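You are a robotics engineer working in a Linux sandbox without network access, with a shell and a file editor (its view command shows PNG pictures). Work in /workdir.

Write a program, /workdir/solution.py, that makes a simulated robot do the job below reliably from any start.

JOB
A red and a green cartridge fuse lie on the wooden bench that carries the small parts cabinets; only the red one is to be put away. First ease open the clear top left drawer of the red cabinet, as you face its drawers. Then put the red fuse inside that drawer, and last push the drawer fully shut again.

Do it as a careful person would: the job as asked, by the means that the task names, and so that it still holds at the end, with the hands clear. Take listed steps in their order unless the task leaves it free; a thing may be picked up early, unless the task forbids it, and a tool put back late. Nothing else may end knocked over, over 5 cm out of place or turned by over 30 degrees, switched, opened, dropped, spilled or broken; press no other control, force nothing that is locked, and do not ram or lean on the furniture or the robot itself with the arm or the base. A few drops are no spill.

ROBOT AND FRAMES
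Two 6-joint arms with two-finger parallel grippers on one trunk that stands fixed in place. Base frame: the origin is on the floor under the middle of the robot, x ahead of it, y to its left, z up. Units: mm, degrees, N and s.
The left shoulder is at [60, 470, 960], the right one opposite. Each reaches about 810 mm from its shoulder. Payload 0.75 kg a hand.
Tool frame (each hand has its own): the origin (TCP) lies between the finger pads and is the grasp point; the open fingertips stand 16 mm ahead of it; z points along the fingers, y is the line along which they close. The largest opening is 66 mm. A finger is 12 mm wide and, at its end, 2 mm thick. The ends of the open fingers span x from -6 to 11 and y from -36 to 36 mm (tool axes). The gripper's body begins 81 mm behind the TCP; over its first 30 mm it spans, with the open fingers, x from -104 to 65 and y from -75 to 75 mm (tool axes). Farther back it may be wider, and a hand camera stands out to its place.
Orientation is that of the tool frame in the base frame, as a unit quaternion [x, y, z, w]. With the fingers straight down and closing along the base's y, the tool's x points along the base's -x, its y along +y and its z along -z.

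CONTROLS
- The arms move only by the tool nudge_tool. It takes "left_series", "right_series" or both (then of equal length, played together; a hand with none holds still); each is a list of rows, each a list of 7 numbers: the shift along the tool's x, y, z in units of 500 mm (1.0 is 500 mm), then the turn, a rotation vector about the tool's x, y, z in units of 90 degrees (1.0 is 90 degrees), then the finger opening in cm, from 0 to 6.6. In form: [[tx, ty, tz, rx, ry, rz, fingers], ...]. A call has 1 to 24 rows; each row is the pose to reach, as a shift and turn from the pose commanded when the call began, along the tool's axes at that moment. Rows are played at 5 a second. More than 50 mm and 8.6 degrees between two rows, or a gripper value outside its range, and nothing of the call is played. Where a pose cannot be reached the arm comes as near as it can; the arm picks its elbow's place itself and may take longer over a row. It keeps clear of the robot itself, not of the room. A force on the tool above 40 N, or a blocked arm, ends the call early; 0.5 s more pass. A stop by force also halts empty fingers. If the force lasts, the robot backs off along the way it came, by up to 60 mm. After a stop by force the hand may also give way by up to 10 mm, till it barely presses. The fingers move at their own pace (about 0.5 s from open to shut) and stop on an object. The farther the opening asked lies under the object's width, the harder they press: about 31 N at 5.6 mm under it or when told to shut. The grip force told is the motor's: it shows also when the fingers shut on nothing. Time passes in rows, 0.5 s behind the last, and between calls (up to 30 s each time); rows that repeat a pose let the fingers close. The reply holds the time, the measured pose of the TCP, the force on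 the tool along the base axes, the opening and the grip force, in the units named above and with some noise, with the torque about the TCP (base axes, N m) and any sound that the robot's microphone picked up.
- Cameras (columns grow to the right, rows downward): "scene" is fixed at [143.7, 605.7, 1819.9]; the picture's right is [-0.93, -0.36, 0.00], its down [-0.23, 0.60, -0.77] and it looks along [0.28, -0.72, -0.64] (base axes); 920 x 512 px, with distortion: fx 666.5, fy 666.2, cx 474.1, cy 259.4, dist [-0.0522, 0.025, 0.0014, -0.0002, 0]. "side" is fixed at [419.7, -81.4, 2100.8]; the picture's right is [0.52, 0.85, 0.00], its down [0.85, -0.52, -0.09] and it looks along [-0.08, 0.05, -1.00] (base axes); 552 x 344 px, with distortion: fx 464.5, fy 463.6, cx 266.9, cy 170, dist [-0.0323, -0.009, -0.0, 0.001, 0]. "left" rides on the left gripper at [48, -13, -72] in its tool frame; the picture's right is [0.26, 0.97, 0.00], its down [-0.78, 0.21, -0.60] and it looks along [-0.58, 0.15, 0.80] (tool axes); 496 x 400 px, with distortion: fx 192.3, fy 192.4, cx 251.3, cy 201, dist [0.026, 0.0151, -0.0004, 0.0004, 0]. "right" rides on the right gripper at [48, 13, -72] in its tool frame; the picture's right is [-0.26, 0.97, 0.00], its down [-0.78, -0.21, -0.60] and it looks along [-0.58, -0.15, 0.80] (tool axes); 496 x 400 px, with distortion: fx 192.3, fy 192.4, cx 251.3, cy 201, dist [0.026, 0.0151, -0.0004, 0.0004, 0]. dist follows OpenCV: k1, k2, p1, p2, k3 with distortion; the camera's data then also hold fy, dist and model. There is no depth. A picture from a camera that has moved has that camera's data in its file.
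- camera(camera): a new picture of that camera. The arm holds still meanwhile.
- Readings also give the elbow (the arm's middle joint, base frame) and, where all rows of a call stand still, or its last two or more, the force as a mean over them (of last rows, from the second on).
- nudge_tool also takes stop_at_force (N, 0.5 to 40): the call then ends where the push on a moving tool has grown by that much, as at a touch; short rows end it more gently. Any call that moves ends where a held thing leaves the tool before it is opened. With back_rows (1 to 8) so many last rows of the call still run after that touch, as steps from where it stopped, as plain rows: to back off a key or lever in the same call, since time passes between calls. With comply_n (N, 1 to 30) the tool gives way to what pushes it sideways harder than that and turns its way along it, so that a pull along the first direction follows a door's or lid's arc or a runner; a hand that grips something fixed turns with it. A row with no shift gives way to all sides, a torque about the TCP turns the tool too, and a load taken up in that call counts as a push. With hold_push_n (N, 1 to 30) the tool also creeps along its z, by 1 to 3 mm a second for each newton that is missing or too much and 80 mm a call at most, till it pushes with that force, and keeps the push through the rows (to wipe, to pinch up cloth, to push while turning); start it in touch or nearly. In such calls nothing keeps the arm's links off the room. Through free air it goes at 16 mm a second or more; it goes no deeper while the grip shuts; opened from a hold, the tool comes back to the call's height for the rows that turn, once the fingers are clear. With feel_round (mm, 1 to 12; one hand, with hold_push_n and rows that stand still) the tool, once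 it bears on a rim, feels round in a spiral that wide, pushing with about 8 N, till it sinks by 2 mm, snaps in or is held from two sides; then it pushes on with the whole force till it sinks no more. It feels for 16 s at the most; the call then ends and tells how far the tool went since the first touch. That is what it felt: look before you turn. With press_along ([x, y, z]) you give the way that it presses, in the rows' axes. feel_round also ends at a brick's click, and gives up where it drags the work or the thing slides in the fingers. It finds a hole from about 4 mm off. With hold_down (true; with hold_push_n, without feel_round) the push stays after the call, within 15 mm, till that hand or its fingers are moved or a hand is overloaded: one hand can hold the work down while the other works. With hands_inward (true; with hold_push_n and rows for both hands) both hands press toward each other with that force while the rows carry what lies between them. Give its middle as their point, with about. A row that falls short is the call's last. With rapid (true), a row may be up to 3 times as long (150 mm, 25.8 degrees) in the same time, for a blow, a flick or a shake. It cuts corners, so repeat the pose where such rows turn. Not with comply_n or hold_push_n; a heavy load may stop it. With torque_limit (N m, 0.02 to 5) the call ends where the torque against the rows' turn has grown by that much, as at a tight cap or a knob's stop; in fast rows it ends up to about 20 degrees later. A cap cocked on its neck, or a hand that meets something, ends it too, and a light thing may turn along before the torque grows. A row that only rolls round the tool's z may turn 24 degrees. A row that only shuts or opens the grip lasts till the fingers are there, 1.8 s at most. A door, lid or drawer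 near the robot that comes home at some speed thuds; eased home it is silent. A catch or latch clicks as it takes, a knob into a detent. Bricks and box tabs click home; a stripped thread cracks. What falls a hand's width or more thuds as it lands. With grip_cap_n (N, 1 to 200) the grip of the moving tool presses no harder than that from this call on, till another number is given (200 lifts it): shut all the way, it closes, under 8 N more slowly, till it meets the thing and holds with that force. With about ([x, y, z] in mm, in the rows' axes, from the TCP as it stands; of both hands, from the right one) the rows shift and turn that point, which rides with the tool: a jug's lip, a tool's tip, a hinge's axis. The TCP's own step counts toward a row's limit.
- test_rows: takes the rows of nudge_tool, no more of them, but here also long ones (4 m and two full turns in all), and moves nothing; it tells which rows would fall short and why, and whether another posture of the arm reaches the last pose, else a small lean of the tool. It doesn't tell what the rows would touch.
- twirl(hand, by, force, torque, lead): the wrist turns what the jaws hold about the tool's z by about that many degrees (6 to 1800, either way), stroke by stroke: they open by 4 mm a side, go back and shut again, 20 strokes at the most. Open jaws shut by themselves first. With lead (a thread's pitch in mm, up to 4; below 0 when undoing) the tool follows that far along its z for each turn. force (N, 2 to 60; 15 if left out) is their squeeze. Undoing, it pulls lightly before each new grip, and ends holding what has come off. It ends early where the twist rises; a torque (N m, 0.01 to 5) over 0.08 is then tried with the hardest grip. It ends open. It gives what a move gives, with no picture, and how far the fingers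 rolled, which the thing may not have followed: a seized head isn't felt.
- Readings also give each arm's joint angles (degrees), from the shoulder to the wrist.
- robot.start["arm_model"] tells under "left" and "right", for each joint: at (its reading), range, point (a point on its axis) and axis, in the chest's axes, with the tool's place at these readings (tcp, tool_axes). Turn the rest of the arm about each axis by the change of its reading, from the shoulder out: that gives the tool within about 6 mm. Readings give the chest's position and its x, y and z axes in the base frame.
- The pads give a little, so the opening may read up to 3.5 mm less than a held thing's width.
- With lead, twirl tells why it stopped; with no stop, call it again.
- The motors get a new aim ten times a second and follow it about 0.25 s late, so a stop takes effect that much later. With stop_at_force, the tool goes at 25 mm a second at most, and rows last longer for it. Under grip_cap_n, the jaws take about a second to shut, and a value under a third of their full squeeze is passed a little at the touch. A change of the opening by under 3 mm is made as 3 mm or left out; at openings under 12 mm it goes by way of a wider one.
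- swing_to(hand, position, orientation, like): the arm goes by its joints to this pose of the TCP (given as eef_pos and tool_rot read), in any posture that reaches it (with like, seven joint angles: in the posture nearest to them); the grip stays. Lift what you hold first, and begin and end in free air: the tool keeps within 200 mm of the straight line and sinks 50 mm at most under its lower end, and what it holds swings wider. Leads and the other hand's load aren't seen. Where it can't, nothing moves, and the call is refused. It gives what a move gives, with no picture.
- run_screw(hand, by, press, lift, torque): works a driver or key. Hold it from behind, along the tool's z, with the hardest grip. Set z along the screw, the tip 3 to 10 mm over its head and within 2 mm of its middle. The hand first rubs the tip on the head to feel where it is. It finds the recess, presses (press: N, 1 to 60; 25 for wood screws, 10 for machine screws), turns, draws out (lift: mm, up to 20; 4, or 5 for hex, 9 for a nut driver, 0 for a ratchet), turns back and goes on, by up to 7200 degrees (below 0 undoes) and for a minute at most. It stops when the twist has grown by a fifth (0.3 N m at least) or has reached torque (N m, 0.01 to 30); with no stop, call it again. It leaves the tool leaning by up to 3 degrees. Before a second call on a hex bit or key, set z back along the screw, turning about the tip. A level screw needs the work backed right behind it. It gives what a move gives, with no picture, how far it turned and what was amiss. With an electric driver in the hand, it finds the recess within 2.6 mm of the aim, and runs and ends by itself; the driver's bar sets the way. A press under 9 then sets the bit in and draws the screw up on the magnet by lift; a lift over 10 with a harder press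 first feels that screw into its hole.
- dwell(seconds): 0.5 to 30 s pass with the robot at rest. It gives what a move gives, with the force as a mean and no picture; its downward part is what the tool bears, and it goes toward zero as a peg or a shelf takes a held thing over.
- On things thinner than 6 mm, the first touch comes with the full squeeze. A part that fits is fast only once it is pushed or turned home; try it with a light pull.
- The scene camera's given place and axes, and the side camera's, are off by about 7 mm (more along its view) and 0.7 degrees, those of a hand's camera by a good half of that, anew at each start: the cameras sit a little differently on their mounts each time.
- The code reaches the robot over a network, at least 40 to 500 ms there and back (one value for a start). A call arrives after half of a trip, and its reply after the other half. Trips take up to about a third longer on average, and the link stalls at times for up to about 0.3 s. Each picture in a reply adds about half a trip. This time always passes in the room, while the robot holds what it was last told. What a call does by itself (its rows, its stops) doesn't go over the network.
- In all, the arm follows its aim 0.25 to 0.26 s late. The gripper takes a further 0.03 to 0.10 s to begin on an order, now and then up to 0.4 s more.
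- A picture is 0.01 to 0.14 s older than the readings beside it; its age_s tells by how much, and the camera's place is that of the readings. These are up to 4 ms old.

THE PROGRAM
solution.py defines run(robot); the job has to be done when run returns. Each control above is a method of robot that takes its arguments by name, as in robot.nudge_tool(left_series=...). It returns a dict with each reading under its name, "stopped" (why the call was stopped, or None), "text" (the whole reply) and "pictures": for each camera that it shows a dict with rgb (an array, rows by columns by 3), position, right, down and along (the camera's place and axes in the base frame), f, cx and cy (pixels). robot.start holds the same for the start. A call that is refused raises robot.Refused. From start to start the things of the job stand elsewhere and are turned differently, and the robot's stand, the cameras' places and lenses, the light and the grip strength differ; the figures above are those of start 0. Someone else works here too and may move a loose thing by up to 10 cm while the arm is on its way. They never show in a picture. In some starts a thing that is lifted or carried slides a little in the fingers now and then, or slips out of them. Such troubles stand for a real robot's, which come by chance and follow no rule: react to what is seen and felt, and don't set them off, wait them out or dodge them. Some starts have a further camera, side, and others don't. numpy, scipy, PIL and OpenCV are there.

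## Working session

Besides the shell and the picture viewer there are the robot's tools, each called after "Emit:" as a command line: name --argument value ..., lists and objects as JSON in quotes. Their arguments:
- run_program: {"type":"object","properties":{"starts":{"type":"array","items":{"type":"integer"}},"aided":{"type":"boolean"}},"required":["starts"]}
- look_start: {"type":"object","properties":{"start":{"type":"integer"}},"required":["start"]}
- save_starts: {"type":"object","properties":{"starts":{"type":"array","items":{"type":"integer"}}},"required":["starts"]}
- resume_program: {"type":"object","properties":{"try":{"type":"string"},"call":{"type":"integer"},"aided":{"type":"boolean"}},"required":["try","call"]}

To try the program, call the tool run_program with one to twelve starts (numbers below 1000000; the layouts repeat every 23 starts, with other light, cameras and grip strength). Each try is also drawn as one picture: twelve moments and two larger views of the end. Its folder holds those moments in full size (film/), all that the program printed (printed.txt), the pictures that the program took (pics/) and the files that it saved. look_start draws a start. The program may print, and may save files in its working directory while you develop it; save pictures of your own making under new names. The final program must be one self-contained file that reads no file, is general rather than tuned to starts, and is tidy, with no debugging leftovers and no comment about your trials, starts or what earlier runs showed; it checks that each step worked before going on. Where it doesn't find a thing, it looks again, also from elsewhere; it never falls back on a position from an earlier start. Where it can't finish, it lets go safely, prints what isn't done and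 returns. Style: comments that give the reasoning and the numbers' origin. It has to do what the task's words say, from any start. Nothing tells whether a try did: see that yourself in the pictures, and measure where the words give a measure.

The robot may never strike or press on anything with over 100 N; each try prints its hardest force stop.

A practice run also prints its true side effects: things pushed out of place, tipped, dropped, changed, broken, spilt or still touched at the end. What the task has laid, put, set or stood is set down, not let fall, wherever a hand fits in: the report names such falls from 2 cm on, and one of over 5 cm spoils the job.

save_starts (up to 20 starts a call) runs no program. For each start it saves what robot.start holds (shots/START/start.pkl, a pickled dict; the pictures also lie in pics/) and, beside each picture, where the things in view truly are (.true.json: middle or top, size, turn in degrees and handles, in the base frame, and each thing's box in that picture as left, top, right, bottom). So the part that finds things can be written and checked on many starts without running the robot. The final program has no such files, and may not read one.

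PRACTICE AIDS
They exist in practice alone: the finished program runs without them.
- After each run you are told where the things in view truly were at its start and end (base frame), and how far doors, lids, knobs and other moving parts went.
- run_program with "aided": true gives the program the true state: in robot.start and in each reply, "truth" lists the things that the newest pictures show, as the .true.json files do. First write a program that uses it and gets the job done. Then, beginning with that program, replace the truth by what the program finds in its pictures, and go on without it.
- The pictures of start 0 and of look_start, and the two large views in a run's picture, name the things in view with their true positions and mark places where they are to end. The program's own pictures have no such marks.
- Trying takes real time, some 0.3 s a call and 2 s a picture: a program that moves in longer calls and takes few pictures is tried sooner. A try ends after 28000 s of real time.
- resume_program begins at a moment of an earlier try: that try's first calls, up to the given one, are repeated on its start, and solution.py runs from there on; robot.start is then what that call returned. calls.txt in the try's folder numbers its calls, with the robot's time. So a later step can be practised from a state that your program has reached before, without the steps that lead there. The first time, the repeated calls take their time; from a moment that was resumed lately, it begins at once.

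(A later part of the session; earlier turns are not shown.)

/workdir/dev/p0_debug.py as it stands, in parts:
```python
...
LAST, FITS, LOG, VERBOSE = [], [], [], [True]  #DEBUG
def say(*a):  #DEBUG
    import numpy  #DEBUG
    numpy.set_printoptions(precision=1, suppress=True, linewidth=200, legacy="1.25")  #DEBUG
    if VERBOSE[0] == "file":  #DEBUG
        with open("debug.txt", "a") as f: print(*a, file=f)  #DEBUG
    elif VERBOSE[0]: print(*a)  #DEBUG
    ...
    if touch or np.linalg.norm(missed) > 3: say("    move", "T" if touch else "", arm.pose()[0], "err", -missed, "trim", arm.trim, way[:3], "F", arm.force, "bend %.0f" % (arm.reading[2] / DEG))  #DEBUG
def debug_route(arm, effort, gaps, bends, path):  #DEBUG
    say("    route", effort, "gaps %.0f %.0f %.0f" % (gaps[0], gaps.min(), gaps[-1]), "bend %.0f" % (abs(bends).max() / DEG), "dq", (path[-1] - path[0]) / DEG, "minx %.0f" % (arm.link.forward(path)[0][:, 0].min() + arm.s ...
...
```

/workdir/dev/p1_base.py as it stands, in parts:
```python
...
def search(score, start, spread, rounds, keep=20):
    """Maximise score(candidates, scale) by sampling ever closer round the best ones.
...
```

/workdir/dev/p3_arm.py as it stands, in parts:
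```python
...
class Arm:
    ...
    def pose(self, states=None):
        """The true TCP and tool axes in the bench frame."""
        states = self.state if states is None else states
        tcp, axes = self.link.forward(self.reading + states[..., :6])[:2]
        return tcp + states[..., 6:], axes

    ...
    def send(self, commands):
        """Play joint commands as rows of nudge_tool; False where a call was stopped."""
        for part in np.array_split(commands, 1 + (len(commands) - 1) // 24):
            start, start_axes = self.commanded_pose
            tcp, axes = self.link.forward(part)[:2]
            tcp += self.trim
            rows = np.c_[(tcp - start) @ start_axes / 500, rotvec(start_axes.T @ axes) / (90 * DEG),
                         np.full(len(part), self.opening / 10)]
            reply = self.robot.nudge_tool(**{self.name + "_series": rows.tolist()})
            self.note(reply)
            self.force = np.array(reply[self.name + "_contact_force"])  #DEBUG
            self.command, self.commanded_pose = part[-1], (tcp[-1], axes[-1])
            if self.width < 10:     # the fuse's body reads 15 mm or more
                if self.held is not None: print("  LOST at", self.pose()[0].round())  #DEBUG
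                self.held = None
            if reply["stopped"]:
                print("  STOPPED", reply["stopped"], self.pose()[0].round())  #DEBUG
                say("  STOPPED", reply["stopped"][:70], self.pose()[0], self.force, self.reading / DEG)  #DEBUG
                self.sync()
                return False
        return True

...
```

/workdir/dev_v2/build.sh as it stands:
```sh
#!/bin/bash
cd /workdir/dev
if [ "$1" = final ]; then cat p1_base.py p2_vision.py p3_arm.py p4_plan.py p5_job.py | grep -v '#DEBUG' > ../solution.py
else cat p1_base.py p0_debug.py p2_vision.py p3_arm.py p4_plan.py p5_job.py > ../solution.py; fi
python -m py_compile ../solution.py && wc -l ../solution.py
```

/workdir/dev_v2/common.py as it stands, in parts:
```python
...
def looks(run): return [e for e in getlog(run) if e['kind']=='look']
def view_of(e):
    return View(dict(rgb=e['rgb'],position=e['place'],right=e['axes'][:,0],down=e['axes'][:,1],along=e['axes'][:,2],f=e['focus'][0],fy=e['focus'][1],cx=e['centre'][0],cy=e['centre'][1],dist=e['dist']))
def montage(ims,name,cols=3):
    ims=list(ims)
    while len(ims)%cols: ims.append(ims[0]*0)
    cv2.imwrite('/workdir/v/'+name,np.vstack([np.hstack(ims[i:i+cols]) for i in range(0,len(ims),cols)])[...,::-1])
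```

View /workdir/runs/020_start462/film.png

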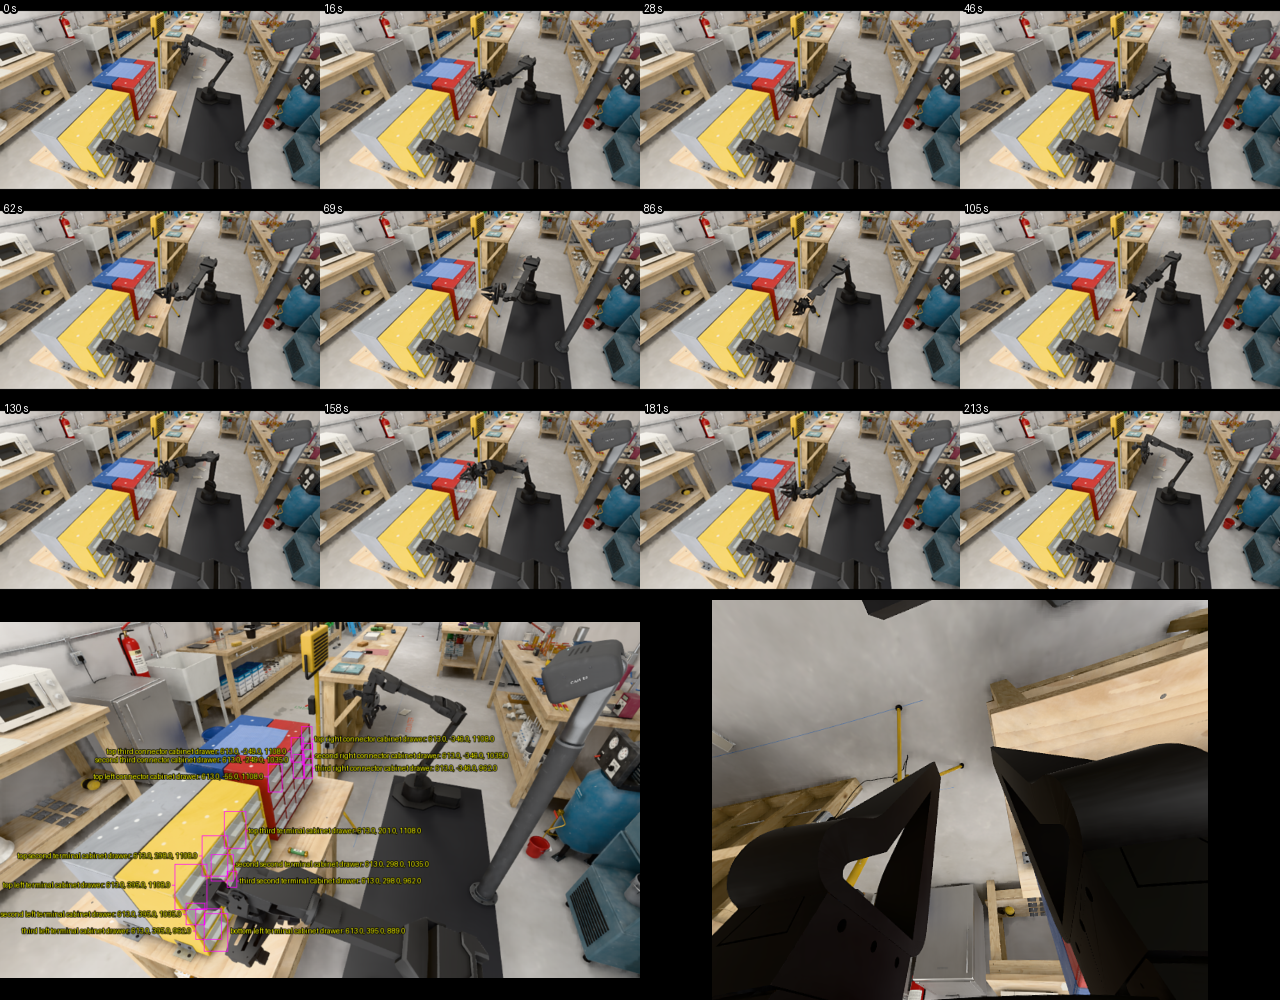

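```bash
cd /workdir/dev; cat show3.py; tail -32 ../runs/020_start460/debug.txt | cut -c1-220; python show3.py 20:460:7 20:460:8 20:460:9 20:460:10 20:460:11 20:460:12
```

```text
exec(open('common.py').read())
ims=[]
for a in sys.argv[1:]:
    run,i=a.rsplit(':',1); e=looks(run)[int(i)]; v=view_of(e); im=np.ascontiguousarray(e['rgb'].copy())
    uv,seen=v.project(BOTH_OUTLINES[0])
    for p in uv[seen]: cv2.circle(im,(int(p[0]+.5),int(p[1]+.5)),0,(0,0,255),-1)
    cv2.putText(im,f"{a} n={e['n']}",(4,390),0,.6,(0,255,0),2); ims.append(im)
    print(a,e['reading']/DEG,e['pose'][0],np.sqrt(np.diag(e['cov'])[6:]))
montage(ims,'a.png',3)
  gripped 16.6 [0.5 1.8 2.7]
  look 5 right None at [-135.    27.4 -197.7] jump [0. 0. 0.] [0. 0. 0.] off [ 0.6 -0.1  0.1 -1.5 -2.3 -0. ]
  hold 16.6 (array([-9.8, -0.3,  2.1]), array([48.8,  0.2, 29.4])) [(0.8, 0.65, True)]
  drawer plan right [-56.2   4.   -8. ] [ 2.  39.6  4.6] cost 33 gap 3.3 strain 0.0 fall 6.2
    route 1 gaps 44 22 22 bend 14 dq [ -3.2   2.3 -49.9  -3.5  31.9  -8.2] minx -158
  look 6 right 27 at [-57.7   1.9  79.9] jump [ 0.8 -2.1 -0.7] [-0.   0.2 -0. ] off [ 0.3 -0.1  0.  -1.2 -2.2 -0.3]
  hold 16.5 (array([-9.8,  0. ,  2. ]), array([48.5,  1. , 29.9])) [(0.75, 0.74, True)]
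  drawer plan right [-54.6   3.   -7.2] [ 1.5 41.2  3.7] cost 34 gap 3.4 strain 0.0 fall 6.8
    move T [-58.2   4.7  15.4] err [ 1.1  1.  -3.3] trim [ 0.3  0.6 -0.5] [-1.  1. -1.] F [14.9 20.2 11.9] bend 23
  look 7 right 32 at [-56.5   4.5  14.1] jump [ 0.1 -0.4 -0.5] [-0.2 -0.3 -0.2] off [ 0.4 -0.   0.1 -1.7 -2.3 -0.2]
  hold 16.5 (array([-9.7, -0.1,  1.8]), array([49.8,  1. , 27.7])) [(0.75, 0.53, True)]
    move T [-60.5   3.2   4.5] err [ 0.   0.1 -1.3] trim [ 0.3  0.6 -0.5] [-1.  1.  1.] F [-10.2 -12.7 -12.2] bend 22
    move T [-55.3   3.3  -6.2] err [-0.1  1.7 -5. ] trim [ 0.3  0.6 -0.5] [-1.  1.  1.] F [-2.3 -4.7 -7.8] bend 23
  down [-0.8  0.2  1.1]
    move T [-60.    4.9  80.6] err [ 0.9  1.9 -3.2] trim [ 0.3  0.6 -0.5] [ 1. -1.  1.] F [14.2 21.  14.7] bend 24
  look 8 right None at [-59.    4.6  81.1] jump [0. 0. 0.] [0. 0. 0.] off [ 0.4 -0.   0.1 -1.7 -2.3 -0.2]
  in drawer (array([-59.1,   5.6, -26.3]), -4) [(0.89, 0.53, True)]
== shut_drawer
    route 1 gaps 41 39 56 bend 7 dq [ 22.1 -13.4  59.2 -56.5   5.3 -26.7] minx -200
  look 9 right 115 at [-202.8   -0.7   -0.9] jump [-3.6 -2.2  0. ] [ 0.7 -0.4 -0.1] off [ 1.  -0.3  0.8 -1.9 -1.5  1. ]
  look 10 right 103 at [-167.6    1.7    1.2] jump [-0.2 -0.3  0.3] [-0.  -0.2 -0.1] off [ 1.  -0.2  0.8 -2.1 -1.3  1.1]
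    move T [-38.8   1.1  -0.8] err [ 0.2  1.2 -0.6] trim [ 0.5 -0.5 -0.9] [-1.  1. -1.] F [ 6.4 11.7  0.6] bend 63
  look 11 right 77 at [-34.4   0.7   0.9] jump [ 3.6 -1.2  2.1] [-0.1 -0.2 -0.2] off [ 0.8  0.2 -0.1 -2.1 -1.3  0.6]
    move T [-21.8   0.4  -0.6] err [ 0.7  0.5 -0.6] trim [ 0.5 -0.5 -0.9] [-1.  1. -1.] F [ 3.8  5.1 -0.8] bend 61
    move T [-21.4   0.4  -0.6] err [-0.1  0.8 -0.7] trim [ 0.5 -0.5 -0.9] [-1.  1. -1.] F [ 1.5  6.5 -0.2] bend 61
    move T [-21.1   0.4  -0.7] err [-1.   0.3 -0.8] trim [ 0.5 -0.5 -0.9] [-1.  1. -1.] F [-7.9 -5.4 -3.7] bend 61
    move T [-21.1   0.4  -0.7] err [-2.2  0.8 -1. ] trim [ 0.5 -0.5 -0.9] [-1.  1. -1.] F [-9.1 -7.2 -4.3] bend 61
    move T [-21.    0.5  -0.7] err [-3.3  0.5 -1.1] trim [ 0.5 -0.5 -0.9] [-1.  1. -1.] F [-11.1  -7.7  -4.5] bend 60
  look 12 right 85 at [-19.8   2.1  -1.2] jump [ 0.4  0.4 -0.1] [-0.1 -0.  -0. ] off [ 0.8  0.3 -0.2 -2.  -1.2  0.4]
  gap 0.8487242923679332 True
    move T [-69.3  -2.5   0.6] err [ 0.5 -2.5  0.6] trim [ 0.5 -0.5 -0.9] [ 1. -1.  1.] F [-0.6 -1.2 -2.6] bend 70
    route 1 gaps 36 33 185 bend 7 dq [-61.2 -44.    9.6  96.5  44.6 162.6] minx -244
20:460:7 [  53.4  -43.3   21.6  -30.3   82.2 -130.1] [-56.5   4.5  14.1] [4.  3.3 2.7]
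20:460:8 [  54.9  -48.5   23.3  -36.4   75.2 -132. ] [-59.    4.6  81.1] [4.  3.3 2.7]
20:460:9 [  77.   -61.8   82.4  -93.    80.2 -158.7] [-202.8   -0.7   -0.9] [3.6 3.2 2.6]
20:460:10 [  72.5  -59.8   78.9  -94.    76.  -160.4] [-167.6    1.7    1.2] [3.5 3.2 2.7]
20:460:11 [  57.7  -49.7   62.9  -96.1   61.  -165. ] [-34.4   0.7   0.9] [3.1 3.  2.5]
20:460:12 [  56.4  -48.    60.1  -95.6   59.5 -165.5] [-19.8   2.1  -1.2] [3.  3.  2.6]
```

View /workdir/v/a.png

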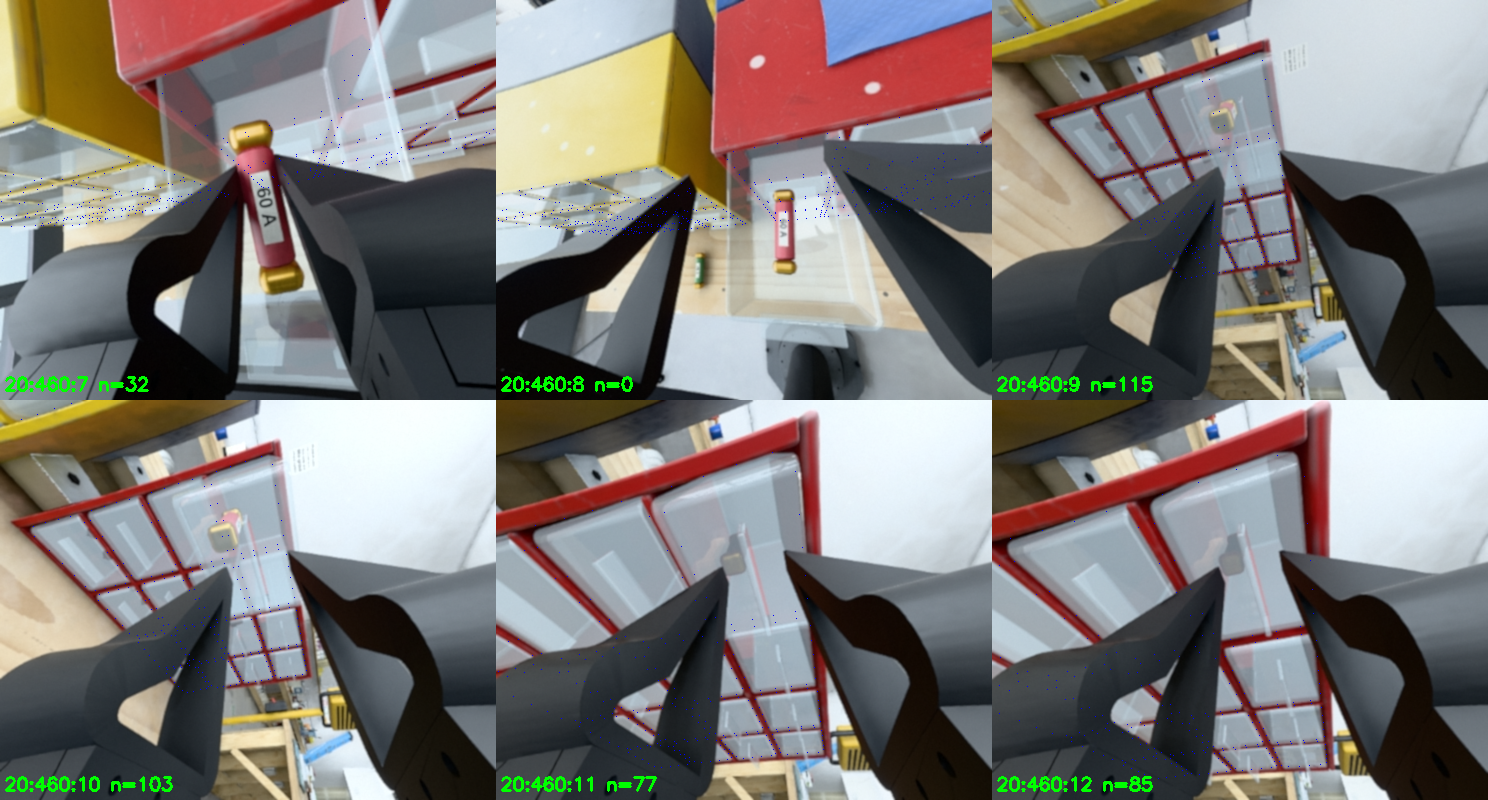

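```bash
cd /workdir/dev; cat > t16.py <<'E'
exec(open('common.py').read())
L=looks('20:460')
ims=[]
for i,px in ((9,(228,120)),(10,(222,137)),(11,(239,155)),(12,(239,155))):
    e=L[i]; v=view_of(e)
    d=v.axes@np.array([(px[0]-v.centre[0])/v.focus[0],(px[1]-v.centre[1])/v.focus[1],1])
    t=(-22-v.place[2])/d[2]
    print(i,v.place,d,v.place+t*d, e['travel'])
    for x in (-97,-60,-30,0,20,40,60,80):
        t=(x-v.place[0])/d[0]; print('   ',(v.place+t*d).round(1))
    ims.append(cv2.resize(e['rgb'][80:200,170:300],None,fx=4,fy=4,interpolation=cv2.INTER_CUBIC))
montage(ims,'a.png',4)
E
python t16.py
```

```text
9 [-272.5   45.2    7.1] [ 1.1 -0.2 -0.2] [-102.1   10.6  -22. ] 120.97822643702159
    [-97.    9.6 -22.9]
    [-60.    2.  -29.2]
    [-30.   -4.  -34.3]
    [  0.  -10.1 -39.4]
    [ 20.  -14.2 -42.8]
    [ 40.  -18.3 -46.2]
    [ 60.  -22.3 -49.6]
    [ 80.  -26.4 -53. ]
10 [-237.1   48.     8.8] [ 1.  -0.3 -0.2] [-101.     9.9  -22. ] 120.97822643702159
    [-97.    8.8 -22.9]
    [-60.   -1.6 -31.3]
    [-30.  -10.  -38.1]
    [  0.  -18.3 -44.8]
    [ 20.  -23.9 -49.4]
    [ 40.  -29.5 -53.9]
    [ 60.  -35.1 -58.4]
    [ 80.  -40.7 -62.9]
11 [-103.8   47.2    8.6] [ 0.9 -0.4 -0.2] [ 72.3 -23.4 -22. ] 120.97822643702159
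    [-97.   44.5   7.4]
    [-60.   29.6   1. ]
    [-30.   17.6  -4.2]
    [ 0.   5.6 -9.4]
    [ 20.   -2.5 -12.9]
    [ 40.  -10.5 -16.4]
    [ 60.  -18.5 -19.9]
    [ 80.  -26.5 -23.3]
12 [-89.1  48.6   7.3] [ 0.9 -0.4 -0.2] [ 72.1 -15.9 -22. ] 120.97822643702159
    [-97.   51.7   8.7]
    [-60.   36.9   2. ]
    [-30.   24.9  -3.5]
    [ 0.  12.9 -8.9]
    [ 20.    4.9 -12.5]
    [ 40.   -3.1 -16.2]
    [ 60.  -11.1 -19.8]
    [ 80.  -19.1 -23.4]
```

View /workdir/v/a.png

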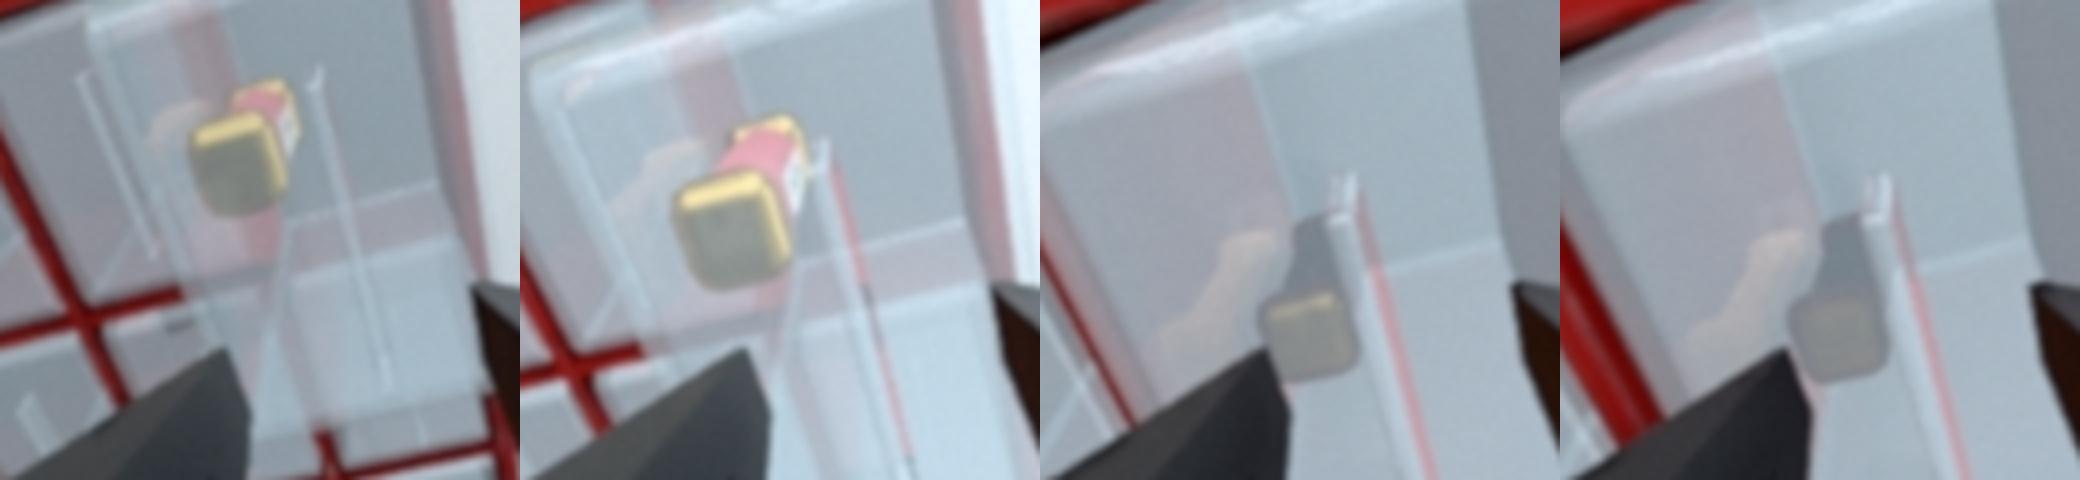

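```bash
cd /workdir/dev; python - <<'E'
from ed import rep
import inspect, ed
print(inspect.getsource(ed))
E
python - <<'E'
p='/workdir/dev/p3_arm.py'
s=open(p).read()
s=s.replace('''            self.force = np.array(reply[self.name + "_contact_force"])  #DEBUG
''','''            self.force = np.array(reply[self.name + "_contact_force"])  #DEBUG
            debug_sound(self, reply)  #DEBUG
''')
open(p,'w').write(s)
p='/workdir/dev/p0_debug.py'
s=open(p).read()
s=s.replace('''def debug_route(''','''def debug_sound(arm, reply):  #DEBUG
    import re  #DEBUG
    if not LOG or not any(e["kind"] == "text" for e in LOG): LOG.append(dict(kind="text", text=reply["text"], keys=list(reply)))  #DEBUG
    for l in reply["text"].splitlines():  #DEBUG
        if re.search("sound|thud|click|heard|microphone", l): print("  SOUND", l[:150], arm.pose()[0].round()); say("  SOUND", l[:150])  #DEBUG
def debug_route(''')
open(p,'w').write(s)
E
./build.sh
```

```text
def rep(f,a,b):
    s=open(f).read()
    assert s.count(a)==1,(f,a,s.count(a))
    open(f,'w').write(s.replace(a,b))
def between(f,a,b,new):
    s=open(f).read(); i=s.index(a); j=s.index(b,i) if b else len(s)
    open(f,'w').write(s[:i]+new+s[j:])

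1618 ../solution.py
```

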